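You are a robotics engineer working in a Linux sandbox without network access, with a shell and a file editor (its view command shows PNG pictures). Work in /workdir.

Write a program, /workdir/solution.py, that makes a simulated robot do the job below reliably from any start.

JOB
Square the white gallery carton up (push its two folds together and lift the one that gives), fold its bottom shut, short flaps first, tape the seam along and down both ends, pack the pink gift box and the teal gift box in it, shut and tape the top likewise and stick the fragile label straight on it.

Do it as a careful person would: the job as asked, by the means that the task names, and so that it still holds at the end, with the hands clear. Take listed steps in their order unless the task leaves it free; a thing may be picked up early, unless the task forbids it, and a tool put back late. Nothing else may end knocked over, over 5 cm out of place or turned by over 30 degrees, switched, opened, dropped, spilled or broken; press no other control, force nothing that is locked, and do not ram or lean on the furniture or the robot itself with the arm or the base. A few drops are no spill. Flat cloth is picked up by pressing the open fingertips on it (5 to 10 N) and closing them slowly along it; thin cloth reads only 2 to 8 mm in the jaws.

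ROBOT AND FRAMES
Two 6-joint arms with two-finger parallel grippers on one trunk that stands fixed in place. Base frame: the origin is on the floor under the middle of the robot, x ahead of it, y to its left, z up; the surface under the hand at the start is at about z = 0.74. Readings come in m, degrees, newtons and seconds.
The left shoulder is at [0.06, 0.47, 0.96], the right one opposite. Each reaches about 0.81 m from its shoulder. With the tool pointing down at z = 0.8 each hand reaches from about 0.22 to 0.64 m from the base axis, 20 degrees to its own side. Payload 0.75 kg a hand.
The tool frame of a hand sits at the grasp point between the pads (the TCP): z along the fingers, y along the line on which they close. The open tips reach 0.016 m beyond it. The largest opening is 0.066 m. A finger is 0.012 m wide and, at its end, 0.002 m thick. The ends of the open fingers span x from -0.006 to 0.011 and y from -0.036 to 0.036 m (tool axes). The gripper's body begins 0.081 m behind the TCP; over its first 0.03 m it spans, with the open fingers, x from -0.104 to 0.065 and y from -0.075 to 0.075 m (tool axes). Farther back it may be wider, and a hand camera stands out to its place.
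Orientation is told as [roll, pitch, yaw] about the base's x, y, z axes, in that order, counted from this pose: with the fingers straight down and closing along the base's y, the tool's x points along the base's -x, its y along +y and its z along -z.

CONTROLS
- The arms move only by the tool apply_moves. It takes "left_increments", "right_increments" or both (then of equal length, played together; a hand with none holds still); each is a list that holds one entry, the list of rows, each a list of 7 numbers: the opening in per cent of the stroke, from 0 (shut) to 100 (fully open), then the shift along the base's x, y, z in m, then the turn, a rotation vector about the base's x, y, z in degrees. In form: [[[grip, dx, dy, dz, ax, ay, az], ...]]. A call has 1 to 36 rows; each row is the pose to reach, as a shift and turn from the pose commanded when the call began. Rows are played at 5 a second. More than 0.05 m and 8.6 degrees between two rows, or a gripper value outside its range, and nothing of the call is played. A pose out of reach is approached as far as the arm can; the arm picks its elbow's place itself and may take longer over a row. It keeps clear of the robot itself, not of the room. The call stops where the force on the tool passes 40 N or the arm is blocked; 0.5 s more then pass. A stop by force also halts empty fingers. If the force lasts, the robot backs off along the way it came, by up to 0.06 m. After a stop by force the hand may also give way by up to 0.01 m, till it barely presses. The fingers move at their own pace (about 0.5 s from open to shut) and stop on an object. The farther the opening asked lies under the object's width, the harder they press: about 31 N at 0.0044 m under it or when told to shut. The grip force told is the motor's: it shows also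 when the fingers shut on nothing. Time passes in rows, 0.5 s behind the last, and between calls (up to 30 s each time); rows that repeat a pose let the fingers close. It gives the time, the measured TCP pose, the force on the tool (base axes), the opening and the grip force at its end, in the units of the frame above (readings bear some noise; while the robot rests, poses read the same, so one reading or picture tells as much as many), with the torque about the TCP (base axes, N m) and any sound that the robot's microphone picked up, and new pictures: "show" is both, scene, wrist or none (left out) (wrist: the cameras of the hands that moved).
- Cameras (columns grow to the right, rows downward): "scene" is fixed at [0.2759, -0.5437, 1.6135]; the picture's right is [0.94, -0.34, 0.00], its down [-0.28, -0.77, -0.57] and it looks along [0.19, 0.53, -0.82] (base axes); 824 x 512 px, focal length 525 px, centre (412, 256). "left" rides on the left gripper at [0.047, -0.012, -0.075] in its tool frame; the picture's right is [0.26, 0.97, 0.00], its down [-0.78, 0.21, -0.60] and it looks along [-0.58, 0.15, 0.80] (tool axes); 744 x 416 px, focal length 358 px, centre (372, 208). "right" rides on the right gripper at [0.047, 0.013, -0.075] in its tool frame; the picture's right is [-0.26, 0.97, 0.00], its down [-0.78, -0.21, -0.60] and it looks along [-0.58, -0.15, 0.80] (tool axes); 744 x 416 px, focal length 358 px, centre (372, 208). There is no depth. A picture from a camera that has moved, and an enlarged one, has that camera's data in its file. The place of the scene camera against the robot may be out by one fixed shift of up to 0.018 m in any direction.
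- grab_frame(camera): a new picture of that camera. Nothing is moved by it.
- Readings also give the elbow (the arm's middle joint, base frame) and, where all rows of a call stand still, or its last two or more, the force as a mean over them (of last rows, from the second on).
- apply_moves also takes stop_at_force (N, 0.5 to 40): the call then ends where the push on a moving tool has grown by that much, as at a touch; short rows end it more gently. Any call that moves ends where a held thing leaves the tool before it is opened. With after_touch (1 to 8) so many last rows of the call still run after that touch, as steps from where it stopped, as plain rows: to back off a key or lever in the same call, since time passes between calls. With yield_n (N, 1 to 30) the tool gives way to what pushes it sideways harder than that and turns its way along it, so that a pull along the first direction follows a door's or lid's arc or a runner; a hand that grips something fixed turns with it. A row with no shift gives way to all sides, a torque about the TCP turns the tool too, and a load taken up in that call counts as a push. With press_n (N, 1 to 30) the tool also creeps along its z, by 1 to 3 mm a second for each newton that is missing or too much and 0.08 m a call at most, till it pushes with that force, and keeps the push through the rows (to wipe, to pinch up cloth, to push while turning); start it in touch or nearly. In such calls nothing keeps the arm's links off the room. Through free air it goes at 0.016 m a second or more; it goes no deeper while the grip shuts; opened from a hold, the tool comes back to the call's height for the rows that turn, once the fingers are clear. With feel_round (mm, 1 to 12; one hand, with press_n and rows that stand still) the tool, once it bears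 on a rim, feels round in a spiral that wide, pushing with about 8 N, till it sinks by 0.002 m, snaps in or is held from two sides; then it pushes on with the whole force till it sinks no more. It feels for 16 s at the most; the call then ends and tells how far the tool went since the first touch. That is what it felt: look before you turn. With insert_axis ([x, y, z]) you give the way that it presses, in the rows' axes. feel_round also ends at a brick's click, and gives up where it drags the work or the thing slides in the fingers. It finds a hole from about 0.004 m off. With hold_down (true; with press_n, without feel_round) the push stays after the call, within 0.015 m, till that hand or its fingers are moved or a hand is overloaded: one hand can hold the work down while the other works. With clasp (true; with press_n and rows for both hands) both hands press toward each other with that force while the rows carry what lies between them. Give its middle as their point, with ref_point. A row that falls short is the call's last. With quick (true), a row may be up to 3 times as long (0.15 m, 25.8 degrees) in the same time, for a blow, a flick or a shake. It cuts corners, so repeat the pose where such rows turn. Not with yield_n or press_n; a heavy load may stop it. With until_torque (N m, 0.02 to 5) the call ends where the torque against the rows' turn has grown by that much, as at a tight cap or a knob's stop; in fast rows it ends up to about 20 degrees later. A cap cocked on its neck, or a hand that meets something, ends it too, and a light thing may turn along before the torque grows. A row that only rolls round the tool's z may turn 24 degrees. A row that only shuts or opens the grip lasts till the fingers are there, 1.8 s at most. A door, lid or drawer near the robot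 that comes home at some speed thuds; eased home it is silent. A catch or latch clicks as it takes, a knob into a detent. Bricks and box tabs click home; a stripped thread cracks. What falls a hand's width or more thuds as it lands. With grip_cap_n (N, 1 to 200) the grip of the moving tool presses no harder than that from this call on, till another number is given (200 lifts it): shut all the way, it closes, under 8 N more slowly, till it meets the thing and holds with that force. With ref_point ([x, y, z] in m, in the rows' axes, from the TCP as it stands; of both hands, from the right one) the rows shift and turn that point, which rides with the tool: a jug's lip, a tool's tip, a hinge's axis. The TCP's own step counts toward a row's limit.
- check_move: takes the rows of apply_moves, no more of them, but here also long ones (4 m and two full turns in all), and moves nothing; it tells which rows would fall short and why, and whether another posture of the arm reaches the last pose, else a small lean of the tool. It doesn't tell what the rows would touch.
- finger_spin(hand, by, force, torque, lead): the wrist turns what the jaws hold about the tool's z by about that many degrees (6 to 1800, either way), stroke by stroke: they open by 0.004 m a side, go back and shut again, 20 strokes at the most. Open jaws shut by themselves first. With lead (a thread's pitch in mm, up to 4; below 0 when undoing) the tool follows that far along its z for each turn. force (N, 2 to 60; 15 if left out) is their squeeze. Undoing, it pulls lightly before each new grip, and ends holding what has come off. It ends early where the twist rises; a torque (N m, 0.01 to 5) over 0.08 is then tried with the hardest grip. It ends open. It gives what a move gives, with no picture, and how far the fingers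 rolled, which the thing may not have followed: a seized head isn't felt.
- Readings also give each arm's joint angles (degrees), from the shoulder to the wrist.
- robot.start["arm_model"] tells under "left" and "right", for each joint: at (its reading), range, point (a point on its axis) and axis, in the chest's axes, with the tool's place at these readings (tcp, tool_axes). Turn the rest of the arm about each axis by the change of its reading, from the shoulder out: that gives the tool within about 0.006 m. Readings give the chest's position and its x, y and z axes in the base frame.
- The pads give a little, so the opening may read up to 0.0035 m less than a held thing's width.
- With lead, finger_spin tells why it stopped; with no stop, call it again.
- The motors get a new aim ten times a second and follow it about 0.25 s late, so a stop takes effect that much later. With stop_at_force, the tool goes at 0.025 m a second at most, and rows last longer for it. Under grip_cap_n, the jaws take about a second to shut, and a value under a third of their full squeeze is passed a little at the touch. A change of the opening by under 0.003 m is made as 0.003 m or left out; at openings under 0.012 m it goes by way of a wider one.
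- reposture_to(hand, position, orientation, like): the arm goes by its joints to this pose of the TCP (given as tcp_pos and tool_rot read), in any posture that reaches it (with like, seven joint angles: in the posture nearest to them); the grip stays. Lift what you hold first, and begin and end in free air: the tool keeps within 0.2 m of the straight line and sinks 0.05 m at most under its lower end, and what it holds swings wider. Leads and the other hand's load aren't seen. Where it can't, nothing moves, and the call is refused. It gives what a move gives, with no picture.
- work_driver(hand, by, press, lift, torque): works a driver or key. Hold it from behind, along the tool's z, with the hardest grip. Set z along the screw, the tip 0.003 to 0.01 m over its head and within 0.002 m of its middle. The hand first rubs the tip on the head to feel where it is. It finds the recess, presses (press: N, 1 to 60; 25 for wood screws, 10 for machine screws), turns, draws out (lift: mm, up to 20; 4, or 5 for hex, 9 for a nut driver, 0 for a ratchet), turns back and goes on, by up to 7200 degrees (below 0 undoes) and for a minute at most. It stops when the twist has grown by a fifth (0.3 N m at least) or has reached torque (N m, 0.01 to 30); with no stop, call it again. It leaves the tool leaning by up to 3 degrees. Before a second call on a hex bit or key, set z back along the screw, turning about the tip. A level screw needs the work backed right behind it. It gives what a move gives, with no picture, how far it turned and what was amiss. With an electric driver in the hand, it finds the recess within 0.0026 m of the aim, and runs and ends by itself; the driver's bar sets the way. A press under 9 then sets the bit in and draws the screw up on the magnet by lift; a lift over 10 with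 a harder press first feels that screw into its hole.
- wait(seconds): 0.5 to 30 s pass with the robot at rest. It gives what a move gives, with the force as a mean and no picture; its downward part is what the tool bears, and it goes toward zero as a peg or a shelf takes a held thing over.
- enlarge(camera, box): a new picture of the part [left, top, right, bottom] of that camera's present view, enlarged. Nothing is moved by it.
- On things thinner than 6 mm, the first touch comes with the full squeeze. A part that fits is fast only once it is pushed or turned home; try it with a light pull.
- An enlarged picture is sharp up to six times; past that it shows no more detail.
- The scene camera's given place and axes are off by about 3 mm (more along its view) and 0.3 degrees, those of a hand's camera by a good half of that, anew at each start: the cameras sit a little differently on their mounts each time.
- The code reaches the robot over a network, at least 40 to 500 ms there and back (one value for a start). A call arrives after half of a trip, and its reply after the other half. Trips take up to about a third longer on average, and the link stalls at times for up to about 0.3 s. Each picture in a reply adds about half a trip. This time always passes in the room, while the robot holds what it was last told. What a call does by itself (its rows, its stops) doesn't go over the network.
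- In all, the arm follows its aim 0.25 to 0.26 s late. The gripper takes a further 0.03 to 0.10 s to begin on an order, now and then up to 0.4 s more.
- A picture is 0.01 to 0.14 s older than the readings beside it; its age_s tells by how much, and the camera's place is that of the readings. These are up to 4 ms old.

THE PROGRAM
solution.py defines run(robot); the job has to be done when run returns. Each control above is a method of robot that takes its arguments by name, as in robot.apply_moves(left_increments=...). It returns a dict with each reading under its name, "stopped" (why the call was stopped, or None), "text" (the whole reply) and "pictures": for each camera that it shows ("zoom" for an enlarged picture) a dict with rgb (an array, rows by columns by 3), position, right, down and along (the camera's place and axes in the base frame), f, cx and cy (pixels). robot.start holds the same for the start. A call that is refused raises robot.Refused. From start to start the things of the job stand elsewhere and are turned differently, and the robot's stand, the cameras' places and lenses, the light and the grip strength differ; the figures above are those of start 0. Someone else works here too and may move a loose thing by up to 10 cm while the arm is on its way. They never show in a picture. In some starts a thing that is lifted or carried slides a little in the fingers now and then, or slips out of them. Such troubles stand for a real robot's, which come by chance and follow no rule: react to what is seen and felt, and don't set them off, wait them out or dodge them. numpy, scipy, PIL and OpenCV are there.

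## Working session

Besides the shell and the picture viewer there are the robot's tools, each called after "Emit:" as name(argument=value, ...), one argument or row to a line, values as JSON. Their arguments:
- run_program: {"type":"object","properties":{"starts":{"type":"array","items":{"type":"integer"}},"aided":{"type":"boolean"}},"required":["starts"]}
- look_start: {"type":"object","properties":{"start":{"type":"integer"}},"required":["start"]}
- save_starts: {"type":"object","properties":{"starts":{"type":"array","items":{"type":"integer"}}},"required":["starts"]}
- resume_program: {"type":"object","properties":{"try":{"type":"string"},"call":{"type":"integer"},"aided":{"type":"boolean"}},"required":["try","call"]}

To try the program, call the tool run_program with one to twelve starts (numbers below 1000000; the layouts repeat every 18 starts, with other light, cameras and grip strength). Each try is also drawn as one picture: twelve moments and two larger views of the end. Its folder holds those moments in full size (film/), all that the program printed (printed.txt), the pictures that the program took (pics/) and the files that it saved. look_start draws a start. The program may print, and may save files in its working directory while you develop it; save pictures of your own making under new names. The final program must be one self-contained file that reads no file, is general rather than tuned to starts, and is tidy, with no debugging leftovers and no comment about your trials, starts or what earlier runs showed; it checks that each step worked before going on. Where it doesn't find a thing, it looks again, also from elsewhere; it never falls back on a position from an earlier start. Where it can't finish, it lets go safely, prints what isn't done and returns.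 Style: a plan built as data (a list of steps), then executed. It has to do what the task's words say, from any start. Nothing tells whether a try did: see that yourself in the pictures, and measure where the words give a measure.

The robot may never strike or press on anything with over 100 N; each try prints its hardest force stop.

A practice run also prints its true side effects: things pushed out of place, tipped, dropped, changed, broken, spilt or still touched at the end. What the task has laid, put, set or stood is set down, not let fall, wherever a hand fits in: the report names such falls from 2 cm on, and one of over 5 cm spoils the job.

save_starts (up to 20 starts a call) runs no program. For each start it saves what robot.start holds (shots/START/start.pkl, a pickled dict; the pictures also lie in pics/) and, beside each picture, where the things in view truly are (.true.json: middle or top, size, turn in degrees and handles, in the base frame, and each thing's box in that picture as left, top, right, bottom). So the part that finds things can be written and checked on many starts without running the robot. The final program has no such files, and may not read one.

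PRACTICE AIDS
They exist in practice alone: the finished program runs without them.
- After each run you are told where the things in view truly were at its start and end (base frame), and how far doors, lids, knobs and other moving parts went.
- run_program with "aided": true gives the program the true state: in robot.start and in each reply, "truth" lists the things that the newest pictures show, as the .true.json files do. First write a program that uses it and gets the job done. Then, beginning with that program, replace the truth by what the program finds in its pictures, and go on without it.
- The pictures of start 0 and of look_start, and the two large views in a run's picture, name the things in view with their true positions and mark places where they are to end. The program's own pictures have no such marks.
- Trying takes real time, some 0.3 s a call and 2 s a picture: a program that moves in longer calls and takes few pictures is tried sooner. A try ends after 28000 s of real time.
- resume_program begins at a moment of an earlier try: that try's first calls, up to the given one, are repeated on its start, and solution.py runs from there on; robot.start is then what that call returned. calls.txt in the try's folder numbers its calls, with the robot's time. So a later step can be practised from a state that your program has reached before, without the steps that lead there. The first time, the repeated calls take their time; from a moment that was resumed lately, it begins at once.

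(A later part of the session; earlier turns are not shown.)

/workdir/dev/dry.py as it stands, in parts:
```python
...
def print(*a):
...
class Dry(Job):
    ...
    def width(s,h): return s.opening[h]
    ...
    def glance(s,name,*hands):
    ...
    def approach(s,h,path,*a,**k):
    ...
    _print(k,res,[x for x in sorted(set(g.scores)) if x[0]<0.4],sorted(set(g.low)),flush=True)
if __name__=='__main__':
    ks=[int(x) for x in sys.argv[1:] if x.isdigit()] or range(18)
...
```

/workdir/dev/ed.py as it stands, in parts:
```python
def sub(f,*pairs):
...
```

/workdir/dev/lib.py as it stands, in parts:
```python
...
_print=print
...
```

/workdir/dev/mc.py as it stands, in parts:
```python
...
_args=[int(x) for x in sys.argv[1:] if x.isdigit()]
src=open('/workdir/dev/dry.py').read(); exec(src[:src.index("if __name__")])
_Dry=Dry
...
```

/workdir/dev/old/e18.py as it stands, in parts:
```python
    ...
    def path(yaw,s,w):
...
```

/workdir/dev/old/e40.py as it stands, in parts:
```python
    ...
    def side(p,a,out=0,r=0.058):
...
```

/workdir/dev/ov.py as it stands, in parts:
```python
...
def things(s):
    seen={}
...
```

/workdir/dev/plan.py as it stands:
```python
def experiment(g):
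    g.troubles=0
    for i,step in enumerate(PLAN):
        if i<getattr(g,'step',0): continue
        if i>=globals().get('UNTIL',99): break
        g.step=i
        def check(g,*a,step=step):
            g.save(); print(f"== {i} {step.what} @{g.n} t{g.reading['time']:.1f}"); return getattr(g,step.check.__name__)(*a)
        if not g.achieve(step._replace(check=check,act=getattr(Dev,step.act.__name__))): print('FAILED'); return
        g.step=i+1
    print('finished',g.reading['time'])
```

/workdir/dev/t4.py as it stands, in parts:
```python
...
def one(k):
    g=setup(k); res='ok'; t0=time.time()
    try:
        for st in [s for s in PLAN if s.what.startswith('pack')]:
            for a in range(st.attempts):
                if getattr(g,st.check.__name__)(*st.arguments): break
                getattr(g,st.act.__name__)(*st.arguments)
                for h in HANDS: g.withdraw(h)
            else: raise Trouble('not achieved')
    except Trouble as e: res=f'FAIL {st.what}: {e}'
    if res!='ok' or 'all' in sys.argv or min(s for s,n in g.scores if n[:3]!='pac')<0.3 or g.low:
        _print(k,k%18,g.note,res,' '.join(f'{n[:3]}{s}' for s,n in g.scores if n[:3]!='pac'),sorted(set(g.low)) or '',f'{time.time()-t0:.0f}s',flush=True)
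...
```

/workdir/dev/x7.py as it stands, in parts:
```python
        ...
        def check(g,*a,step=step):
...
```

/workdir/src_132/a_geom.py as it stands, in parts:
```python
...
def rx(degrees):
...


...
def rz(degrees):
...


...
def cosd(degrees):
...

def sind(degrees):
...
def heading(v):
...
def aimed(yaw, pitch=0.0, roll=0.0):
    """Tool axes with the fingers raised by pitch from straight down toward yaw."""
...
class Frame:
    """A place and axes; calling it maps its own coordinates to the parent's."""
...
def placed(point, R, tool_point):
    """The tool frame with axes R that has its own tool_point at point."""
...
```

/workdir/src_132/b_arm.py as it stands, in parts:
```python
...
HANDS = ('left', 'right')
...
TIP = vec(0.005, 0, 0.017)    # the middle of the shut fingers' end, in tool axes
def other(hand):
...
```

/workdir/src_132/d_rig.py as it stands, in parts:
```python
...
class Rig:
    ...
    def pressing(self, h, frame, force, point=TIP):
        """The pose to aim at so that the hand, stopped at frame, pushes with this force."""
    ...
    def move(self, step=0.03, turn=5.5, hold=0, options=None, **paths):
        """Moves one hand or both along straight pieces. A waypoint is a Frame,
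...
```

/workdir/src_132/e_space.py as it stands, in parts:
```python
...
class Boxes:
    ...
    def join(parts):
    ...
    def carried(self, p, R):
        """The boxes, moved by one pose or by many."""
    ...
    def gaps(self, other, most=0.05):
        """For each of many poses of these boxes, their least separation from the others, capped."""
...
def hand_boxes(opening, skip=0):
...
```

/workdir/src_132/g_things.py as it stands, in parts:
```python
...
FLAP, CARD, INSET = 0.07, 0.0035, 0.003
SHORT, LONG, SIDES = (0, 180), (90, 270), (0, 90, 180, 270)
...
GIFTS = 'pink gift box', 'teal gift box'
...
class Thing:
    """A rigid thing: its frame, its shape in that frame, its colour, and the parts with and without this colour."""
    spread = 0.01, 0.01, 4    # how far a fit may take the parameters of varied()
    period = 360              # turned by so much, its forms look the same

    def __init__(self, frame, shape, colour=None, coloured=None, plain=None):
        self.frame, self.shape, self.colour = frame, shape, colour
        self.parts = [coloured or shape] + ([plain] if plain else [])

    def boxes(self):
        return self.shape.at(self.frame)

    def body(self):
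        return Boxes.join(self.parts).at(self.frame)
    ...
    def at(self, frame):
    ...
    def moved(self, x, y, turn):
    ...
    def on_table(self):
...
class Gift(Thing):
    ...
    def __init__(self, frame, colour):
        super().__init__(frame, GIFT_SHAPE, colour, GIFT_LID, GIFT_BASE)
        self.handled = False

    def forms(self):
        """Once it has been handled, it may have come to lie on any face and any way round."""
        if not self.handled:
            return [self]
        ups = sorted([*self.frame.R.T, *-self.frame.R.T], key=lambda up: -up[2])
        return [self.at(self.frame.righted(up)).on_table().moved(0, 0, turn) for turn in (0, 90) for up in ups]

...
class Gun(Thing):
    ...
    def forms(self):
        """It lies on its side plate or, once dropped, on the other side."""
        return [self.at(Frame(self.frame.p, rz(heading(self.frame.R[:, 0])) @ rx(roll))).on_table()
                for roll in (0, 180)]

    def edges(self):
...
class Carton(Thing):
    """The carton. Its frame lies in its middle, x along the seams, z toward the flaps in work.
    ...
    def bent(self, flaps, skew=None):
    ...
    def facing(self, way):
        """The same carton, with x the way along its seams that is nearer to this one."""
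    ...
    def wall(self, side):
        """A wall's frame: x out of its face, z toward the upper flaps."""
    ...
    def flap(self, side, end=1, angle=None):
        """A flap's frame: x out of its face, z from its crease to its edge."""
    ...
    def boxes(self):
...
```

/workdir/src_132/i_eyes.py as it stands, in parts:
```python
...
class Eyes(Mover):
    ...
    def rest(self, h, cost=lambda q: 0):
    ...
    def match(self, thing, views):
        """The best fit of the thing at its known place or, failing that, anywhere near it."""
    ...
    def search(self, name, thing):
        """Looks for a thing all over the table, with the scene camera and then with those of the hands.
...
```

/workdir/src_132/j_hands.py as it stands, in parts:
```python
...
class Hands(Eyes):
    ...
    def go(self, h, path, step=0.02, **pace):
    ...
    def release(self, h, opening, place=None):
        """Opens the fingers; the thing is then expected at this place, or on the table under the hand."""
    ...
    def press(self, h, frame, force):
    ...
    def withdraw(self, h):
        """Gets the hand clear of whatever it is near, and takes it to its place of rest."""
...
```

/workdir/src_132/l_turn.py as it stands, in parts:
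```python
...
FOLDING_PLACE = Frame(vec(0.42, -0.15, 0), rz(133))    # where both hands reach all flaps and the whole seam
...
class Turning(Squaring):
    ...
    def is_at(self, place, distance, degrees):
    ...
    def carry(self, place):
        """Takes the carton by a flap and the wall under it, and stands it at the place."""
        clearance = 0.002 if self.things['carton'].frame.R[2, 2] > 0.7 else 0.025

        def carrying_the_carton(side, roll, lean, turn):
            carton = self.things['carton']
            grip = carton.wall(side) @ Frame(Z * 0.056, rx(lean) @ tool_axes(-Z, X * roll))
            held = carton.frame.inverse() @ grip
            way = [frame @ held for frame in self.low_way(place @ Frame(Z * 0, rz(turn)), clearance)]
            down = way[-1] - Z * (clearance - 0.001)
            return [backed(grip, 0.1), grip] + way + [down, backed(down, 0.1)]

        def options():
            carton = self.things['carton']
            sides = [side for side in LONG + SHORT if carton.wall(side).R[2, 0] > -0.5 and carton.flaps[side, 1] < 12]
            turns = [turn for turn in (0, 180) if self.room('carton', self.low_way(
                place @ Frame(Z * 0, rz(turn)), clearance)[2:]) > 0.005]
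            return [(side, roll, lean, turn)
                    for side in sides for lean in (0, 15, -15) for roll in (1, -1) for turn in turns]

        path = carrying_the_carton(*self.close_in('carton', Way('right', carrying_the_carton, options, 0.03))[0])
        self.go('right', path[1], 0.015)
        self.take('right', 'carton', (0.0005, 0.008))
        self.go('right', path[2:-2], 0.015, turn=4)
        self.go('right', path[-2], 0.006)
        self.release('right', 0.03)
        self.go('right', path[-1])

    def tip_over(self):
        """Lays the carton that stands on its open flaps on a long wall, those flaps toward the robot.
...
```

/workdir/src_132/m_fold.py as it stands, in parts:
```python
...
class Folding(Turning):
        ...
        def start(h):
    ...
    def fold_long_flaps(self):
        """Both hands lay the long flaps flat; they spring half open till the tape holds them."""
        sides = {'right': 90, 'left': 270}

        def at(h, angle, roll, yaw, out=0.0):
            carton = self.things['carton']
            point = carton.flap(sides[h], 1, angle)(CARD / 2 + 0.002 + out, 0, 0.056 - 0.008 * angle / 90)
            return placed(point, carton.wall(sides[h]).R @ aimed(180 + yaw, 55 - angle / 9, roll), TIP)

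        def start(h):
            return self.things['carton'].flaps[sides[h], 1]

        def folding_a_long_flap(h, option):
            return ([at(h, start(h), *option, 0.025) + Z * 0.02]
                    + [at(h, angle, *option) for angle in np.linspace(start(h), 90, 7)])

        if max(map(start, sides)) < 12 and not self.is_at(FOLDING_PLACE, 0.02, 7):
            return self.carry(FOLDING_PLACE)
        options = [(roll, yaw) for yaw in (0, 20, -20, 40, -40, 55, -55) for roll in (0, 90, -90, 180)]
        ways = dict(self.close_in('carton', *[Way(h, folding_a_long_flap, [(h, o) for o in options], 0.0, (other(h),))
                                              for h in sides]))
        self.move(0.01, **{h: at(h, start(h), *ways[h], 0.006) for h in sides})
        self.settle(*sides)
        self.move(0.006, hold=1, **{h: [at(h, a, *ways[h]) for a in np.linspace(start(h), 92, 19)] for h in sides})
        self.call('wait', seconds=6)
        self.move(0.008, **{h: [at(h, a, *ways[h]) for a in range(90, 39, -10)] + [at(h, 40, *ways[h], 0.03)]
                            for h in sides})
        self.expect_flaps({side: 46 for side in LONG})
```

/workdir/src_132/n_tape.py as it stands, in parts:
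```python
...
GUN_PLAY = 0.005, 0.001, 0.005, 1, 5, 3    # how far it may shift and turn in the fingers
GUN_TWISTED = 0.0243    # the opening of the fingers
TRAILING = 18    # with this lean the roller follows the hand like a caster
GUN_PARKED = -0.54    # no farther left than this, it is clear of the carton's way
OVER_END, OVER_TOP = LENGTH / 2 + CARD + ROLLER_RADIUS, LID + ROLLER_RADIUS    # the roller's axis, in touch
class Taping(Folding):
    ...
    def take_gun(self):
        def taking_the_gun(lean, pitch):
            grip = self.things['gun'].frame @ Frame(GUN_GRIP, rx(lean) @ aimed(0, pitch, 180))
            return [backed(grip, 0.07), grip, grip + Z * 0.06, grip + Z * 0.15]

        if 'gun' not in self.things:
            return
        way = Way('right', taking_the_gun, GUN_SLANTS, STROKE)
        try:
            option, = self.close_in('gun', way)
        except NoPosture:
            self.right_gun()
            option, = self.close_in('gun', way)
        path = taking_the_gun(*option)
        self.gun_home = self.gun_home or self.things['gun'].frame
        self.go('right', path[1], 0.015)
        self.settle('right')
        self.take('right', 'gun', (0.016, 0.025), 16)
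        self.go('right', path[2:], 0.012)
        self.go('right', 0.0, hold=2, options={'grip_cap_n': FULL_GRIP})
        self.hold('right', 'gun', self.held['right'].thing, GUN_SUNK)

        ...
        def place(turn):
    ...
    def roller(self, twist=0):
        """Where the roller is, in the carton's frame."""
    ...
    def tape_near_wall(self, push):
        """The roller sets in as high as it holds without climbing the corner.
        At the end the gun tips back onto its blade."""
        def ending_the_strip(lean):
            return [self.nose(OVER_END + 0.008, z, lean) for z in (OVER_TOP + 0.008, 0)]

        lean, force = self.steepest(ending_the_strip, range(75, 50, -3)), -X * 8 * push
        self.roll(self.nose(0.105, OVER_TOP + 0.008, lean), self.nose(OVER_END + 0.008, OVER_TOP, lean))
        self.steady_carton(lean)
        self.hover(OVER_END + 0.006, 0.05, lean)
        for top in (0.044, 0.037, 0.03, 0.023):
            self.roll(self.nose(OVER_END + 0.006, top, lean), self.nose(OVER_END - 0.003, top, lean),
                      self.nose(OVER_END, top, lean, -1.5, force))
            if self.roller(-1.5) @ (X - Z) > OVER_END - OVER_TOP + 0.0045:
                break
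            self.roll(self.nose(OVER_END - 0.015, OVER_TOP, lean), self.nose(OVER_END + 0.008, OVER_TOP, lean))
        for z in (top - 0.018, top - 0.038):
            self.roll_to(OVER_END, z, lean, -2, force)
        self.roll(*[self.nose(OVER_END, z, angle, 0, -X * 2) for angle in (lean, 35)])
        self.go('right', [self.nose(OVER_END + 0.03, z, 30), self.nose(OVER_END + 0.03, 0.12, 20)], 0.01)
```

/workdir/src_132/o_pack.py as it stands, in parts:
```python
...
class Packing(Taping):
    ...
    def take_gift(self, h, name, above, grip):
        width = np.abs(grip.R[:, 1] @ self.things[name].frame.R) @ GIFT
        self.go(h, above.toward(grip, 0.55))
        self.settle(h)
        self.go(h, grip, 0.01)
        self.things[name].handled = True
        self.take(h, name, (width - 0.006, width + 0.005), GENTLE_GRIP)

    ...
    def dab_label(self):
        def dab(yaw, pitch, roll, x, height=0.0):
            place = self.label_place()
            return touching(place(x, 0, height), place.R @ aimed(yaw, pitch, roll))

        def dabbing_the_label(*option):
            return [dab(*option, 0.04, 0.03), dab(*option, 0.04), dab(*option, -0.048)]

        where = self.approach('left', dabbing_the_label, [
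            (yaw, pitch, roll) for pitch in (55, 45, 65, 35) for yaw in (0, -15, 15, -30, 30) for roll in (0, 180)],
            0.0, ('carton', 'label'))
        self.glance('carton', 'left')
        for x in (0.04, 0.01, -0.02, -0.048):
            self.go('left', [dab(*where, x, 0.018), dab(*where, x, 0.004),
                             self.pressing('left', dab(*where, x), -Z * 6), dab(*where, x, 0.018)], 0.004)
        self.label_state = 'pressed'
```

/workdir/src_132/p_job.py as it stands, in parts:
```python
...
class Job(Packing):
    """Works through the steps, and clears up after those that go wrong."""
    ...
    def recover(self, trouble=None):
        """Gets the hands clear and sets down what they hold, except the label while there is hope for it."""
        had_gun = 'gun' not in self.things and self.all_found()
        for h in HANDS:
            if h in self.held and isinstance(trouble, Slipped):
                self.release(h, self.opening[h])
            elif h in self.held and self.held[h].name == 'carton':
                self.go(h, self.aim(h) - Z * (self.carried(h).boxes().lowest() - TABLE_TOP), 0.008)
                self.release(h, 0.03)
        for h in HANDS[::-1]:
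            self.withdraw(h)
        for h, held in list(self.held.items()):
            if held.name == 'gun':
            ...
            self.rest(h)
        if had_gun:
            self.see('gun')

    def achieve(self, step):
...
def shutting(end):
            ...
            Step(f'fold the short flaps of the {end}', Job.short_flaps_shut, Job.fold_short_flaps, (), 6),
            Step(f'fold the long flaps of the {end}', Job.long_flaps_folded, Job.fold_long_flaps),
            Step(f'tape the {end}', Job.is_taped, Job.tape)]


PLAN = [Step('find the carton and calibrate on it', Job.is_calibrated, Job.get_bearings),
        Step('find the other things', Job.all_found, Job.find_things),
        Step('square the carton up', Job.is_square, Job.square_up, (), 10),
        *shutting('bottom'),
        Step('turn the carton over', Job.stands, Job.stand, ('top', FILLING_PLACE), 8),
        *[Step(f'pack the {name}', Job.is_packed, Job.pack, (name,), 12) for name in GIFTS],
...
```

View /workdir/pics/m.png

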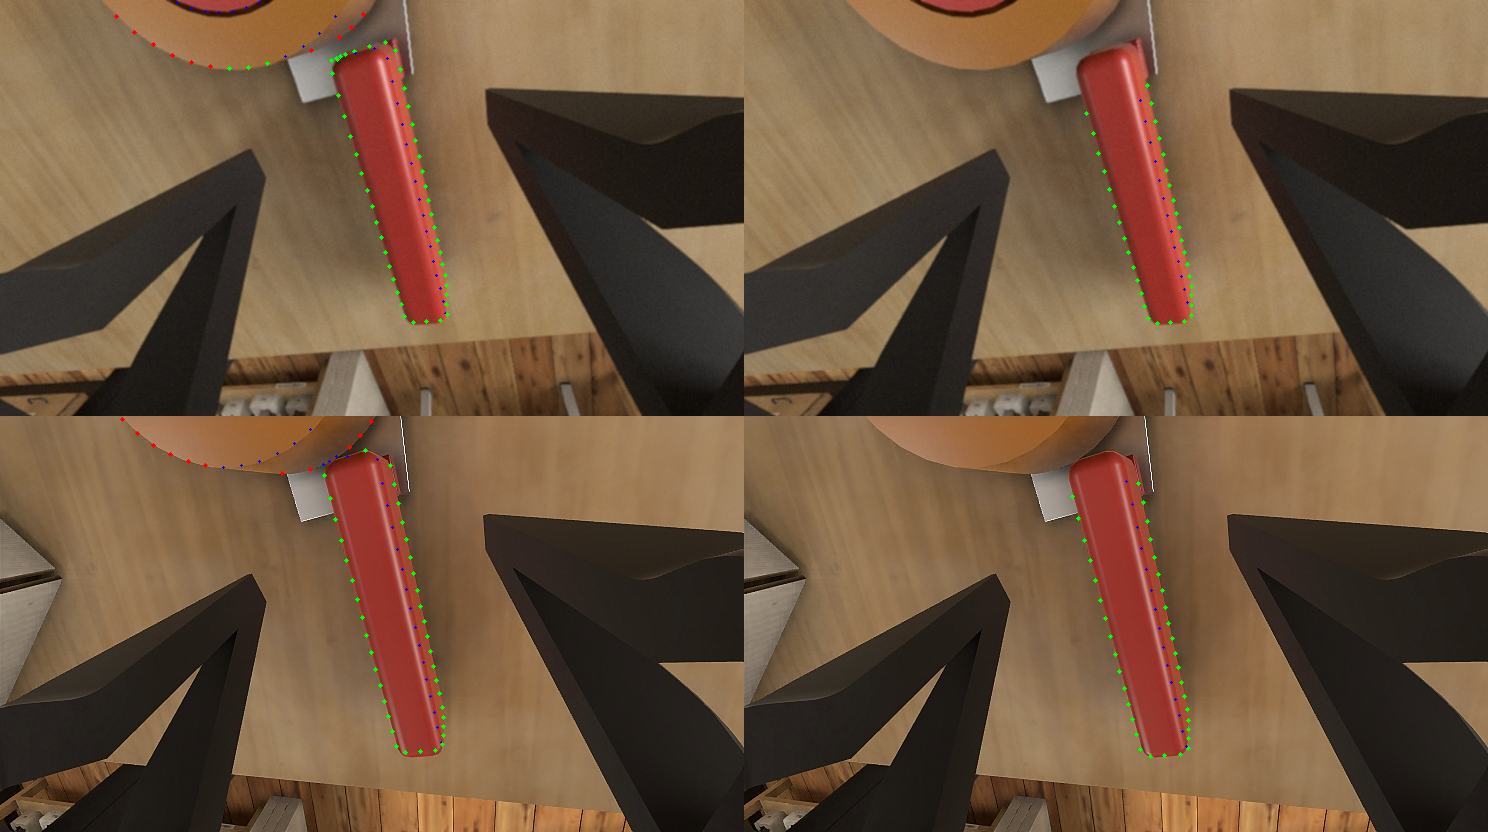

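```bash
cd /workdir && cat > /tmp/e.py <<'E'
exec(open('dev/ed.py').read())
sub('src/g_things.py',"""    period = 360              # turned by so much, its forms look the same
""","""    period = 360              # turned by so much, its forms look the same
    tumbled = False           # whether it may have come to lie on another side
""","""        self.handled = False
""","","""        \"\"\"Once it has been handled, it may have come to lie on any face and any way round.\"\"\"
        if not self.handled:
""","""        if not self.tumbled:
""","""        \"\"\"It lies on its side plate or, once dropped, on the other side.\"\"\"
        return [self.at(Frame(self.frame.p, rz(heading(self.frame.R[:, 0])) @ rx(roll))).on_table()
                for roll in (0, 180)]
""","""        return [self.at(Frame(self.frame.p, rz(heading(self.frame.R[:, 0])) @ rx(roll))).on_table()
                for roll in ((0, 180) if self.tumbled else (0,))]
""")
sub('src/o_pack.py',"self.things[name].handled = True","self.things[name].tumbled = True")
sub('src/p_job.py',"""        if had_gun:
""","""        if had_gun:
            self.things['gun'].tumbled = True
""")
sub('src/n_tape.py',"""        self.gun_home = self.gun_home or self.things['gun'].frame
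""","""        self.gun_home = self.gun_home or self.things['gun'].frame
        self.things['gun'].tumbled = False
""")
E
python3 /tmp/e.py; python3 - <<'E'
import glob,re
for f in sorted(glob.glob('/workdir/runs/1[0-3]*/log.txt')):
    L=open(f).read().split('\n'); cur=None; out=[]
    for l in L:
        m=re.match(r'== (\d+)',l)
        if m:
            cur=int(m.group(1))
        elif cur in(5,12):
            m=re.match(r'  fold \d+ T\[(.*?)\] psi(\S+) up\S+ sk(\S+) (\[.*?\])',l)
            if m: out.append(f"{cur}:sk{m.group(3)}{m.group(4)}")
            m=re.search(r' l folding_a_long_flap .*(\(.*\))',l)
            if m: out.append(m.group(1).replace(' ',''))
    if out: print(f.split('/')[3][:12].replace('_start','/'),' '.join(out))
E
```

```text
102/0 5:sk-3[100,-1,101,-2] (180,55) 5:sk-2[93,46,97,43] 12:sk2[90,0,87,1] (90,55) 12:sk2[90,45,88,40]
102/1 5:sk-3[102,-2,101,-1] (180,55) 5:sk-3[95,46,94,44] 12:sk2[95,0,87,0] (90,55) 12:sk2[95,46,88,43]
102/13 5:sk-3[103,-2,103,-2] (180,55) 5:sk-3[94,45,96,45] 12:sk3[99,0,87,0] (90,55) 12:sk2[99,46,88,41]
102/2 5:sk-3[100,-2,100,-1] (180,55) 5:sk-3[90,46,95,44]
102/3 5:sk-3[101,-1,101,-2] (180,55) 5:sk-2[94,44,96,43]
102/4 5:sk-3[97,-1,97,-1] (180,55) 5:sk-2[91,46,93,44]
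106/10 5:sk-2[89,-2,95,-2] (180,55) 5:sk-3[89,46,95,45] 12:sk3[94,0,87,1] (180,55) 12:sk2[94,43,88,42]
106/14 5:sk-1[95,-2,94,-1] (180,55) 5:sk-2[95,43,94,43] 12:sk2[96,0,87,1] (90,55) 12:sk2[96,46,88,39]
106/16 5:sk-3[104,0,103,0] (90,55) 5:sk-2[95,48,93,43]
106/2 5:sk-2[92,-2,95,-1] (180,55) 5:sk-2[92,46,95,45] 12:sk3[93,1,87,1] (90,55) 12:sk2[93,45,88,42]
106/4 5:sk-3[98,-2,98,-1] (90,55) 5:sk-2[90,47,97,43]
106/5 5:sk-3[102,0,102,0] (180,55) 5:sk-3[93,44,96,45]
106/6 5:sk-1[90,-2,94,-1] (180,55) 5:sk-2[90,44,94,43] 12:sk2[93,1,87,1] (90,55) 12:sk2[93,45,88,38]
106/7 5:sk-2[95,-2,96,-2] (180,55) 5:sk-2[95,44,96,43] 12:sk2[91,0,86,1] (90,55) 12:sk2[91,44,88,39]
106/8 5:sk-3[105,0,104,-2] (180,55) 5:sk-3[97,47,95,46]
106/9 5:sk-2[96,-2,95,-2] (180,55) 5:sk-1[96,43,95,44] 12:sk1[97,0,87,1] (90,55) 12:sk1[97,46,88,39]
111/8 5:sk-3[97,47,95,46]
112/18 5:sk-3[102,-1,102,-1] (180,55) 5:sk-2[92,44,96,45] 12:sk2[94,0,87,1] (90,55) 12:sk2[94,46,88,40]
112/19 5:sk-3[100,0,100,-2] (180,55) 5:sk-3[92,46,96,47] 12:sk3[93,0,87,1] (90,55) 12:sk2[93,44,88,42]
112/22 5:sk-3[99,-1,99,-1] (180,55) 5:sk-2[92,46,95,46] 12:sk2[92,0,87,1] (90,55) 12:sk2[92,46,88,43]
112/23 5:sk-2[90,-2,96,-1] (180,55) 5:sk-2[90,44,96,42] 12:sk2[89,0,87,1] (90,55) 12:sk2[89,47,88,40]
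112/29 5:sk-3[94,-2,96,-2] (180,55) 5:sk-2[94,45,96,46] 12:sk2[97,0,87,1] (90,55) 12:sk2[97,47,88,43]
112/30 5:sk-3[101,-2,101,-1] (180,55) 12:sk2[86,1,97,0] (90,55) 12:sk2[88,45,97,43]
112/31 5:sk-2[94,-2,98,-2] (180,55) 5:sk-2[94,48,98,45] 12:sk2[95,0,86,1] (90,55) 12:sk2[95,47,88,44]
112/33 5:sk-3[104,-1,104,-1] (180,55) 5:sk-2[94,44,97,45] 12:sk2[92,0,87,1] (90,55) 12:sk2[92,48,88,39]
112/35 5:sk-2[93,-2,96,-1] (180,55) 5:sk-3[93,45,96,46] 12:sk3[94,0,92,0] (90,55) 12:sk3[93,45,92,43]
116/20 5:sk-3[97,-2,97,-1] (180,55) 5:sk-2[92,45,94,45] 12:sk2[95,0,87,1] (90,55) 12:sk2[95,46,88,37]
116/21 5:sk-3[103,-1,103,-1] (180,55) 12:sk2[99,0,86,1] (90,55)
116/24 5:sk-1[86,-2,94,-2] (180,55) 5:sk-0[87,46,94,44] 12:sk0[94,0,87,1] (90,55) 12:sk0[94,45,87,41]
116/25 5:sk-3[101,-2,101,-2] (90,55) 5:sk-2[93,47,97,43] 12:sk3[95,0,86,1] (90,55) 12:sk2[95,45,88,42]
116/26 5:sk-3[103,0,102,-1] (180,55) 5:sk-3[96,47,94,49]
116/27 5:sk-3[91,-2,96,-1] (180,55) 5:sk-2[91,44,96,43] 12:sk2[90,0,87,1] (90,55) 12:sk2[90,45,88,40]
116/28 5:sk-2[91,-1,94,-1] (180,55) 5:sk-1[91,42,94,42] 12:sk1[87,0,87,0] (90,55) 12:sk1[87,44,87,40]
116/32 5:sk-2[92,-2,96,-2] (90,55) 5:sk-1[91,44,96,39] 12:sk1[88,0,86,1] (90,55) 12:sk1[88,45,87,42]
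116/34 5:sk-3[101,-1,101,-2] (180,55) 5:sk-3[94,43,97,47] 12:sk3[93,0,87,1] (90,55) 12:sk2[93,45,88,44]
116/48 5:sk-2[94,-1,91,-2] (180,55) 5:sk-2[93,44,91,45] 12:sk2[92,0,87,1] (90,55) 12:sk2[92,45,88,43]
124/28 12:sk1[87,0,72,0] 12:sk1[87,0,72,0] 12:sk1[87,0,72,0] 12:sk1[87,0,72,0] 12:sk1[87,0,72,0]
125/28 12:sk1[87,0,72,0] 12:sk1[87,0,72,0] (90,55) 12:sk1[87,2,72,2] 12:sk1[87,1,72,1] (0,55) 12:sk1[86,1,72,1]
127/111 5:sk-3[102,0,102,-2] (180,55) 5:sk-3[96,45,93,48]
127/114 5:sk-2[95,-2,96,-2] (180,55) 5:sk-2[95,46,96,45]
127/117 5:sk-3[100,-1,100,-2] (180,55) 5:sk-2[90,43,94,44]
132/108 5:sk-3[101,-2,101,-1] (180,55) 5:sk-2[93,46,97,44] 12:sk2[95,0,87,1] (90,55) 12:sk2[95,46,88,38]
132/111 5:sk-3[102,0,102,0] (180,55) 5:sk-2[96,44,95,45] 12:sk2[93,0,86,1] (90,55) 12:sk2[93,45,88,46]
132/113 5:sk-1[93,-2,98,-2] (180,55) 5:sk-3[93,47,98,42] 12:sk3[96,0,87,0] (90,55) 12:sk3[96,46,88,38]
132/114 5:sk-1[93,-2,97,-2] (180,55) 5:sk-2[93,45,97,44] 12:sk2[86,1,98,0] (-90,55) 12:sk2[86,42,97,6] (-90,55) 12:sk2[86,45,97,6] (180,55) 12:sk2[88,48,97,37]
132/115 5:sk-3[100,0,99,-1] (180,55) 5:sk-3[92,44,93,42] 12:sk2[91,0,87,1] (180,55) 12:sk2[91,42,88,44]
132/117 5:sk-2[95,-2,96,-2] (180,55) 5:sk-2[95,44,96,44] 12:sk2[92,0,87,1] (90,55) 12:sk2[92,46,88,39]
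```

```bash
cd /workdir && sed -n '/^def finger_boxes/,/^def arm_boxes/p' src/e_space.py; cat > /tmp/v.py <<'E'
exec(open('/workdir/dev/lib.py').read())
C=Carton(FOLDING_PLACE,0,{(s,e):90 if e<0 or s in SHORT else 0 for s in SIDES for e in(1,-1)},90).on_table()
for yaw in (0,20,40,55):
  for roll in (0,90,-90,180):
    out=[]
    for angle in (0,15,30,45,60,75,90):
        point=C.flap(270,1,angle)(CARD/2+0.002,0,0.056-0.008*angle/90)
        F=placed(point,C.wall(270).R@aimed(180+yaw,55-angle/9,roll),TIP)
        B=C.bent({(270,1):angle,(90,1):angle}).boxes()
        out.append([int(1000*hand_boxes(0.0,k).carried(F.p[None],F.R[None]).gaps(B,0.05)[0]) for k in (0,2,4)])
    _print(yaw,roll,*out)
E
python3 /tmp/v.py
```

```text
def finger_boxes(opening, skip=0):
    """The fingers in tool axes, without their first skip slices."""
    return Boxes.spanning(*[(x0, x1, side * opening / 2, side * (opening / 2 + thick), z0, z1)
                            for x0, x1, thick, z0, z1 in FINGER_SLICES[skip:] for side in (1, -1)])


def hand_boxes(opening, skip=0):
    return Boxes.join([HAND_BODY, finger_boxes(opening, skip)])


def link_boxes(a, b, radius):
    along = unit(b - a)
    across = unit(np.cross(Z + 0.01 * X, along))
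    half = np.linalg.norm(b - a, axis=-1, keepdims=True) / 2 * X + radius * vec(0.7, 1, 1)
    axes = np.stack([along, across, np.cross(along, across)], -1)
    return Boxes(((a + b) / 2)[..., None, :], axes[..., None, :, :], half[..., None, :])


def arm_boxes(arm, q, tool):
0 0 [-3, 30, 50] [-1, 33, 50] [0, 36, 50] [1, 37, 50] [0, 30, 50] [-2, 22, 50] [-4, 13, 50]
0 90 [-2, 30, 50] [0, 33, 50] [0, 36, 50] [1, 36, 50] [0, 29, 50] [-2, 20, 50] [-3, 10, 50]
0 -90 [-2, 30, 50] [0, 33, 50] [0, 36, 50] [1, 36, 50] [0, 29, 50] [-2, 20, 50] [-3, 10, 50]
0 180 [-3, 30, 50] [-1, 33, 50] [0, 36, 50] [1, 37, 50] [0, 30, 50] [-2, 22, 50] [-4, 14, 50]
20 0 [-5, 22, 50] [-3, 25, 50] [-1, 28, 50] [0, 29, 50] [-2, 24, 50] [-3, 19, 50] [-4, 13, 48]
20 90 [-5, 23, 50] [-3, 26, 50] [-1, 30, 50] [-1, 29, 50] [-2, 24, 50] [-3, 17, 50] [-3, 10, 50]
20 -90 [-5, 23, 50] [-3, 26, 50] [-1, 29, 50] [-1, 29, 50] [-2, 24, 50] [-3, 17, 50] [-3, 10, 44]
20 180 [-5, 22, 50] [-3, 25, 50] [-1, 28, 50] [0, 29, 50] [-2, 25, 50] [-3, 20, 50] [-4, 14, 45]
40 0 [-7, 11, 38] [-5, 14, 41] [-2, 18, 44] [-3, 18, 49] [-4, 17, 43] [-4, 15, 34] [-4, 13, 25]
40 90 [-7, 14, 50] [-5, 17, 50] [-3, 21, 50] [-3, 20, 50] [-4, 17, 42] [-4, 14, 34] [-3, 10, 27]
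40 -90 [-7, 13, 36] [-5, 17, 40] [-3, 21, 44] [-3, 19, 47] [-4, 17, 46] [-4, 14, 38] [-3, 10, 31]
40 180 [-7, 11, 38] [-5, 14, 41] [-2, 18, 44] [-3, 18, 49] [-4, 18, 50] [-4, 16, 50] [-4, 14, 45]
55 0 [-7, 1, 23] [-5, 5, 26] [-4, 8, 29] [-5, 9, 34] [-5, 11, 34] [-5, 12, 31] [-4, 13, 23]
55 90 [-8, 5, 32] [-6, 9, 36] [-5, 11, 41] [-5, 11, 40] [-5, 11, 35] [-4, 11, 27] [-3, 10, 20]
55 -90 [-8, 4, 20] [-6, 8, 23] [-5, 10, 26] [-5, 11, 31] [-5, 11, 35] [-4, 11, 27] [-3, 10, 20]
55 180 [-7, 1, 23] [-5, 5, 26] [-4, 8, 29] [-5, 10, 34] [-5, 11, 39] [-5, 13, 44] [-4, 14, 42]
```

```bash
cd /workdir; for r in runs/132_* runs/116_*; do echo -n "$(basename $r) "; grep -A1 "^== 11" $r/log.txt | grep "see" | sed -n 1p | grep -o "sk.*|" ; done
```

```text
132_start108 sk2 [13,0,0,1] [90,90,90,90] |
132_start111 sk2 [13,0,0,1] [90,90,90,90] |
132_start113 sk3 [14,0,0,1] [90,90,90,90] |
132_start114 sk2 [0,1,13,0] [90,90,90,90] |
132_start115 sk2 [13,0,0,1] [90,90,90,90] |
132_start117 sk2 [13,0,0,1] [90,90,90,90] |
116_start20 sk2 [12,0,0,1] [90,90,90,90] |
116_start21 116_start24 sk1 [13,0,0,1] [92,90,92,91] |
116_start25 sk3 [12,0,0,1] [90,90,90,90] |
116_start26 116_start27 sk2 [13,0,0,1] [90,90,90,90] |
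116_start28 sk1 [21,0,0,0] [90,90,90,90] |
116_start32 sk1 [13,0,0,1] [91,90,92,90] |
116_start34 sk3 [12,0,0,1] [90,90,90,90] |
116_start48 sk2 [13,0,0,1] [90,90,90,90] |
```

```bash
cd /workdir && cat > /tmp/e.py <<'E'
exec(open('dev/ed.py').read())
sub('src/m_fold.py','''        """Both hands lay the long flaps flat; they spring half open till the tape holds them."""''',
'''        """Both hands lay the long flaps flat; they spring half open till the tape holds them.
        Where one has jammed on a short flap, the other goes first and holds the short flaps down."""''',
"""        if max(map(start, sides)) < 12 and not self.is_at(FOLDING_PLACE, 0.02, 7):
            return self.carry(FOLDING_PLACE)
""","""        if min(map(start, sides)) < 12 and not self.is_at(FOLDING_PLACE, 0.02, 7):
            with contextlib.suppress(NoPosture):
                return self.carry(FOLDING_PLACE)
""","""        self.move(0.006, hold=1, **{h: [at(h, a, *ways[h]) for a in np.linspace(start(h), 92, 19)] for h in sides})
""","""        folds = {h: [at(h, angle, *ways[h]) for angle in np.linspace(start(h), 92, 19)] for h in sides}
        for h in sides:
            if start(h) > 30 > start(other(h)):
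                self.go(h, folds.pop(h), 0.006)
                self.press(h, at(h, 90, *ways[h]), -Z * 8)
        self.move(0.006, hold=1, **folds)
""")
sub('src/n_tape.py',"""        for top in (0.044, 0.037, 0.03, 0.023):
""","""        unloaded = self.width('right')
        for top in (0.044, 0.037, 0.03, 0.023):
""","""            if self.roller(-1.5) @ (X - Z) > OVER_END - OVER_TOP + 0.0045:
""","""            twist = np.interp(self.width('right') - unloaded, *TWIST_BY_OPENING)
            if self.roller(-twist) @ (X - Z) > OVER_END - OVER_TOP + 0.0045:
""","""GUN_TWISTED = 0.0243    # the opening of the fingers
""","""GUN_TWISTED = 0.0243    # the opening of the fingers
TWIST_BY_OPENING = (0.0001, 0.0004, 0.002), (0, 3, 7)    # as the gun twists, it forces the fingers apart
""")
sub('src/o_pack.py',"""        where = self.approach('left', dabbing_the_label, [
            (yaw, pitch, roll) for pitch in (55, 45, 65, 35) for yaw in (0, -15, 15, -30, 30) for roll in (0, 180)],
            0.0, ('carton', 'label'))
        self.glance('carton', 'left')
        for x in (0.04, 0.01, -0.02, -0.048):
            self.go('left', [dab(*where, x, 0.018), dab(*where, x, 0.004),
                             self.pressing('left', dab(*where, x), -Z * 6), dab(*where, x, 0.018)], 0.004)
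""","""        def approach(h, yaws):
            options = [(yaw, pitch, roll) for pitch in (55, 45, 65, 35) for yaw in yaws for roll in (0, 180)]
            return h, self.approach(h, dabbing_the_label, options, 0.0, ('carton', 'label'))

        try:
            h, where = approach('left', (0, -15, 15, -30, 30))
        except NoPosture:
            h, where = approach('right', range(0, 360, 20))
        self.glance('carton', h)
        for x in (0.04, 0.01, -0.02, -0.048):
            self.go(h, [dab(*where, x, 0.018), dab(*where, x, 0.004),
                        self.pressing(h, dab(*where, x), -Z * 6), dab(*where, x, 0.018)], 0.004)
""")
E
python3 /tmp/e.py; cat > dev/t5.py <<'E'
"the steps after the long flaps with the carton displaced"
src=open('/workdir/dev/dry.py').read(); exec(src[:src.index("if __name__")])
import multiprocessing as mp
def one(a):
    dx,dy,dpsi=a
    g=Dry(3); g.scores=[]; g.end='top'; g.gun_home=g.things['gun'].frame; g.things['gun']=g.things['gun'].at(g.things['gun'].frame+Y*min(0,GUN_PARKED-g.things['gun'].frame.p[1]))
    for n in GIFTS: del g.things[n]
    g.things['carton']=Carton(FOLDING_PLACE,2,{(s,e):90 if e<0 or s in SHORT else 45 for s in SIDES for e in(1,-1)},90).on_table().moved(dx,dy,dpsi)
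    for h in HANDS: g.rest(h)
    st_=g.steepest; leans=[]
    g.steepest=lambda *a:(leans.append(st_(*a)),leans[-1])[1]
    res='ok'
    try:
        for st in PLAN[13:]:
            for a_ in range(st.attempts):
                if getattr(g,st.check.__name__)(*st.arguments): break
                getattr(g,st.act.__name__)(*st.arguments)
                for h in HANDS: g.withdraw(h)
    except Trouble as e: res=f'FAIL {st.what}: {e}'
    _print(a,res,leans,sorted(set(g.low)) or '',flush=True)
if __name__=='__main__':
    with mp.Pool(2) as p: p.map(one,[(0,0,0),(0,0,10),(0,0,-10)]+[(round(r*cosd(a),3),round(r*sind(a),3),0) for r in (.04,.09) for a in range(0,360,45)],1)
E
python3 dev/t5.py | sed 's/np.float64//g'
```

```text
(0, 0, 10) ok [-37, 66] 
(0, 0, 0) ok [-49, 66] 
(0, 0, -10) ok [-49, 51] 
((0.04), (0.0), 0) ok [-37, 66] 
((0.028), (0.028), 0) ok [-43, 66] 
((0.0), (0.04), 0) ok [-49, 63] 
((-0.028), (0.028), 0) ok [-49, 66] 
((-0.04), (0.0), 0) ok [-49, 66] 
((-0.028), (-0.028), 0) ok [-49, 66] 
((-0.0), (-0.04), 0) ok [-49, 66] 
((0.09), (0.0), 0) FAIL tape the top: the right hand has no posture for starting the strip [] 
((0.064), (0.064), 0) FAIL tape the top: the right hand has no posture for starting the strip [] 
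((0.0), (0.09), 0) FAIL tape the top: the right hand has no posture for ending the strip [-49] 
((0.028), (-0.028), 0) ok [-43, 66] 
((-0.064), (0.064), 0) ok [-49, 51] 
((-0.09), (0.0), 0) FAIL lay the label on: the left hand has no posture for laying the label [-49, 60] 
((-0.0), (-0.09), 0) FAIL tape the top: the right hand has no posture for laying the gun [-49, 66] ['steady_carton:256 l-other 3', 'steady_carton:256 l-reserved 3', 'steady_carton:258 l-other 3', 'steady_carton:259 l-other 3']
((0.064), (-0.064), 0) FAIL tape the top: the right hand has no posture for starting the strip [] 
((-0.064), (-0.064), 0) ok [-49, 66] 
```

```bash
cd /workdir && dev/mk dev/plan.py PATIENCE=8
```

```text
built
```

Emit:
resume_program(
  try="132_start114",
  call=574,
  aided=true,
)

```text
start 114: the program ran to its end; ended at 1348 s after 59 calls; force stops 0; side effects: none; picture: runs/135_start114/film.png
truly, at the start (base frame, m): white gallery carton middle [0.47, -0.02, 0.742], turned -90.0 degrees; pink gift box middle [0.379, 0.22, 0.757], turned -93.0 degrees; white gallery carton inside top [0.425, -0.02, 0.813], turned -90.0 degrees; teal gift box middle [0.473, 0.229, 0.757], turned -105.0 degrees; fragile label middle [0.585, 0.26, 0.815], turned -93.0 degrees; white gallery carton front bottom flap middle [0.384, -0.02, 0.742], turned to 0.0 degrees (shut 90.0, open 0.0); white gallery carton left bottom flap middle [0.388, 0.01, 0.748], turned to 0.0 degrees (shut 90.0, open 0.0); white gallery carton back bottom flap middle [0.384, -0.16, 0.751], turned to 0.0 degrees (shut 90.0, open 0.0); white gallery carton right bottom flap middle [0.388, -0.19, 0.744], turned to -0.0 degrees (shut 90.0, open 0.0); white gallery carton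 left wall middle [0.47, 0.01, 0.748], turned to 2.0 degrees (shut 90.0, open 0.0); white gallery carton back wall middle [0.47, -0.16, 0.751], turned to 178.0 degrees (shut 90.0, open 0.0); white gallery carton right wall middle [0.47, -0.19, 0.744], turned to 2.0 degrees (shut 90.0, open 0.0); label feeder middle [0.611, 0.259, 0.777], turned -93.0 degrees; white gallery carton left top flap middle [0.552, 0.01, 0.748], turned to 0.0 degrees (shut 90.0, open 0.0); white gallery carton front top flap middle [0.556, -0.02, 0.742], turned to 0.0 degrees (shut 90.0, open 0.0); white gallery carton back top flap middle [0.556, -0.16, 0.751], turned to 0.0 degrees (shut 90.0, open 0.0)
truly, at the end (base frame, m): white gallery carton middle [0.467, -0.098, 0.792], turned -47.0 degrees; pink gift box middle [0.446, -0.177, 0.764], turned 44.0 degrees; teal gift box middle [0.4, -0.134, 0.763], turned -138.0 degrees; fragile label middle [0.585, 0.26, 0.815], turned -93.0 degrees; red tape gun middle [0.461, -0.544, 0.769], turned 1.0 degrees; label feeder middle [0.611, 0.259, 0.777], turned -93.0 degrees; white gallery carton back top flap middle [0.368, -0.198, 0.879], turned to 4.4 degrees (shut 90.0, open 0.0); white gallery carton back wall middle [0.366, -0.2, 0.792], turned to 92.4 degrees (shut 90.0, open 0.0)
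truly, parts that move: white gallery carton front bottom flap turns from 90 (shut) to 0 (open) degrees: 0 at the start, -1.5 to 90.6 on the way, 90.1 at the end; white gallery carton left bottom flap turns from 90 (shut) to 0 (open) degrees: 0 at the start, 0 to 160.7 on the way, 89.8 at the end; white gallery carton back bottom flap turns from 90 (shut) to 0 (open) degrees: 0 at the start, -1.5 to 90.4 on the way, 90.1 at the end; white gallery carton right bottom flap turns from 90 (shut) to 0 (open) degrees: -0 at the start, -0 to 158.3 on the way, 89.8 at the end; white gallery carton left wall turns from 90 (shut) to 0 (open) degrees: 2 at the start, 2 to 135 on the way, 87.6 at the end; white gallery carton back wall turns from 90 (shut) to 0 (open) degrees: 178 at the start, 45 to 178 on the way, 92.4 at the end; white gallery carton right wall turns from 90 (shut) to 0 (open) degrees: 2 at the start, 2 to 135 on the way, 87.6 at the end; white gallery carton left top flap turns from 90 (shut) to 0 (open) degrees: 0 at the start, 0 to 161.4 on the way, 97.2 at the end
```

```bash
cd /workdir && cut -c1-170 runs/135_*/log.txt | grep -v "^  gun" | head -70
```

```text
resumed (np.float64(0.0007), -132, '/workdir/runs/132_start114/st/574.pkl')
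== 12 fold the long flaps of the top @574 t1217.2
  see 576 carton 1v b0.80 s0.12 T[ 390 -178  792] psi138 up1.00 sk2 [86,42,97,6] [90,90,90,90] | d[ 3 -1  1] r[0 0 0] sk0 [6,0,-4,34] [7,0,8,0]
  fold 576 T[ 390 -178  792] psi138 up1.00 sk2 [86,42,97,6] [90,90,90,90] | d[ 3 -1  1] r[0 0 0] sk0 [6,0,-6,1] [7,0,8,0]
   577 r carrying_the_carton [270, 1, 0, 180]
  see 580 carton 2v b0.99 s0.08 T[ 390 -178  792] psi138 up1.00 sk2 [86,42,97,6] [90,90,90,90] | d[ 3 -1  1] r[ 0  0 -1] sk0 [1,1,-7,0] [7,0,8,0]
== 12 fold the long flaps of the top @589 t1256.3
  see 591 carton 1v b0.97 s0.10 T[ 420 -152  792] psi-48 up1.00 sk2 [86,42,97,5] [90,90,90,90] | d[ 2 -1  2] r[1 0 0] sk-0 [-15,0,3,2] [7,0,8,0]
  fold 591 T[ 420 -152  792] psi-48 up1.00 sk2 [86,42,97,5] [90,90,90,90] | d[2 0 2] r[0 1 0] sk0 [-1,2,6,-3] [7,0,8,0]
   592 r carrying_the_carton [270, 1, 0, 180]
  see 595 carton 2v b0.99 s0.09 T[ 420 -153  792] psi-48 up1.00 sk2 [86,42,97,5] [90,90,90,90] | d[ 2 -1  1] r[0 0 0] sk0 [-7,1,1,0] [7,0,8,0]
== 12 fold the long flaps of the top @604 t1287.0
  see 606 carton 1v b0.99 s0.11 T[ 418 -150  792] psi-47 up1.00 sk2 [86,42,97,5] [90,90,90,90] | d[ 2 -1  2] r[ 1 -1  0] sk0 [-11,0,7,3] [7,0,8,0]
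  fold 606 T[ 418 -150  792] psi-47 up1.00 sk2 [86,42,97,5] [90,90,90,90] | d[3 0 2] r[-1  1  0] sk0 [0,2,14,-3] [7,0,8,0]
   607 r carrying_the_carton [270, 1, 0, 180]
  see 610 carton 2v b1.00 s0.09 T[ 419 -150  792] psi-47 up1.00 sk2 [86,42,97,5] [90,90,90,90] | d[ 1 -1  2] r[ 0 -1  0] sk1 [-5,1,2,1] [7,0,8,0]
== 12 fold the long flaps of the top @618 t1317.0
  see 620 carton 1v b1.00 s0.11 T[ 417 -150  792] psi-47 up1.00 sk2 [86,42,97,4] [90,90,90,90] | d[ 2 -1  2] r[-1  0  0] sk1 [-7,1,0,-1] [7,0,8,0]
  fold 620 T[ 417 -150  792] psi-47 up1.00 sk2 [86,42,97,4] [90,90,90,90] | d[ 2 -1  2] r[0 0 0] sk1 [-17,1,0,-1] [7,0,8,0]
   621 r carrying_the_carton [270, 1, 0, 180]
  see 623 carton 2v b0.96 s0.09 T[ 418 -150  792] psi-47 up1.00 sk2 [86,42,97,4] [90,90,90,90] | d[ 2 -1  1] r[0 0 0] sk0 [-9,1,1,0] [7,0,8,0]
== 12 fold the long flaps of the top @631 t1345.8
  see 633 carton 1v b0.97 s0.11 T[ 416 -149  792] psi-47 up1.00 sk2 [86,42,97,4] [90,90,90,90] | d[3 0 2] r[-1  0  0] sk0 [-12,2,7,-2] [7,0,8,0]
  fold 633 T[ 416 -149  792] psi-47 up1.00 sk2 [86,42,97,4] [90,90,90,90] | d[2 0 1] r[0 0 0] sk0 [-11,2,4,-1] [7,0,8,0]
FAILED
end call 633 real 130 cpu 18
```

```bash
cd /workdir && cat > /tmp/e.py <<'E'
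exec(open('dev/ed.py').read())
sub('src/l_turn.py',"""        self.release('right', 0.03)
        self.go('right', path[-1])
""","""        self.release('right', 0.03)
        self.things['carton'] = self.things['carton'].facing(place.R[:, 0])
        self.go('right', path[-1])
""")
sub('src/p_job.py',"Job.long_flaps_folded, Job.fold_long_flaps),","Job.long_flaps_folded, Job.fold_long_flaps, (), 6),")
E
python3 /tmp/e.py; dev/mk dev/plan.py PATIENCE=8
```

```text
built
```

Emit:
resume_program(
  try="132_start114",
  call=574,
  aided=true,
)

```text
start 114: the program ran to its end; ended at 1627 s after 186 calls; force stops 0; side effects: none; picture: runs/136_start114/film.png
truly, at the start (base frame, m): white gallery carton middle [0.47, -0.02, 0.742], turned -90.0 degrees; pink gift box middle [0.379, 0.22, 0.757], turned -93.0 degrees; white gallery carton inside top [0.425, -0.02, 0.813], turned -90.0 degrees; teal gift box middle [0.473, 0.229, 0.757], turned -105.0 degrees; fragile label middle [0.585, 0.26, 0.815], turned -93.0 degrees; white gallery carton front bottom flap middle [0.384, -0.02, 0.742], turned to 0.0 degrees (shut 90.0, open 0.0); white gallery carton left bottom flap middle [0.388, 0.01, 0.748], turned to 0.0 degrees (shut 90.0, open 0.0); white gallery carton back bottom flap middle [0.384, -0.16, 0.751], turned to 0.0 degrees (shut 90.0, open 0.0); white gallery carton right bottom flap middle [0.388, -0.19, 0.744], turned to -0.0 degrees (shut 90.0, open 0.0); white gallery carton left wall middle [0.47, 0.01, 0.748], turned to 2.0 degrees (shut 90.0, open 0.0); white gallery carton back wall middle [0.47, -0.16, 0.751], turned to 178.0 degrees (shut 90.0, open 0.0); white gallery carton right wall middle [0.47, -0.19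, 0.744], turned to 2.0 degrees (shut 90.0, open 0.0); label feeder middle [0.611, 0.259, 0.777], turned -93.0 degrees; white gallery carton left top flap middle [0.552, 0.01, 0.748], turned to 0.0 degrees (shut 90.0, open 0.0); white gallery carton front top flap middle [0.556, -0.02, 0.742], turned to 0.0 degrees (shut 90.0, open 0.0); white gallery carton back top flap middle [0.556, -0.16, 0.751], turned to 0.0 degrees (shut 90.0, open 0.0)
truly, at the end (base frame, m): white gallery carton middle [0.473, -0.104, 0.792], turned -48.0 degrees; fragile label middle [0.447, -0.137, 0.845], turned -138.0 degrees; red tape gun middle [0.457, -0.544, 0.769], turned 2.0 degrees; white gallery carton back wall middle [0.37, -0.204, 0.792], turned to 92.4 degrees (shut 90.0, open 0.0); white gallery carton back top flap middle [0.397, -0.18, 0.843], turned to 90.3 degrees (shut 90.0, open 0.0); white gallery carton right top flap middle [0.465, -0.204, 0.838], turned to 91.7 degrees (shut 90.0, open 0.0); white gallery carton right wall middle [0.49, -0.23, 0.792], turned to 87.6 degrees (shut 90.0, open 0.0); label feeder middle [0.611, 0.259, 0.777], turned -93.0 degrees; white gallery carton front top flap middle [0.446, -0.128, 0.843], turned to 90.5 degrees (shut 90.0, open 0.0); white gallery carton left top flap middle [0.378, -0.104, 0.835], turned to 97.3 degrees (shut 90.0, open 0.0)
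truly, parts that move: white gallery carton front bottom flap turns from 90 (shut) to 0 (open) degrees: 0 at the start, 0 to 90.2 on the way, 90.1 at the end; white gallery carton left bottom flap turns from 90 (shut) to 0 (open) degrees: 0 at the start, 0 to 89.8 on the way, 89.8 at the end; white gallery carton back bottom flap turns from 90 (shut) to 0 (open) degrees: 0 at the start, 0 to 90.2 on the way, 90 at the end; white gallery carton right bottom flap turns from 90 (shut) to 0 (open) degrees: -0 at the start, -0 to -0 on the way, -0 at the end; white gallery carton left wall turns from 90 (shut) to 0 (open) degrees: 2 at the start, 2 to 87.6 on the way, 87.6 at the end; white gallery carton back wall turns from 90 (shut) to 0 (open) degrees: 178 at the start, 92.4 to 178 on the way, 92.4 at the end; white gallery carton right wall turns from 90 (shut) to 0 (open) degrees: 2 at the start, 2 to 87.6 on the way, 87.6 at the end; white gallery carton left top flap turns from 90 (shut) to 0 (open) degrees: 0 at the start, 0 to 97.4 on the way, 97.3 at the end
```

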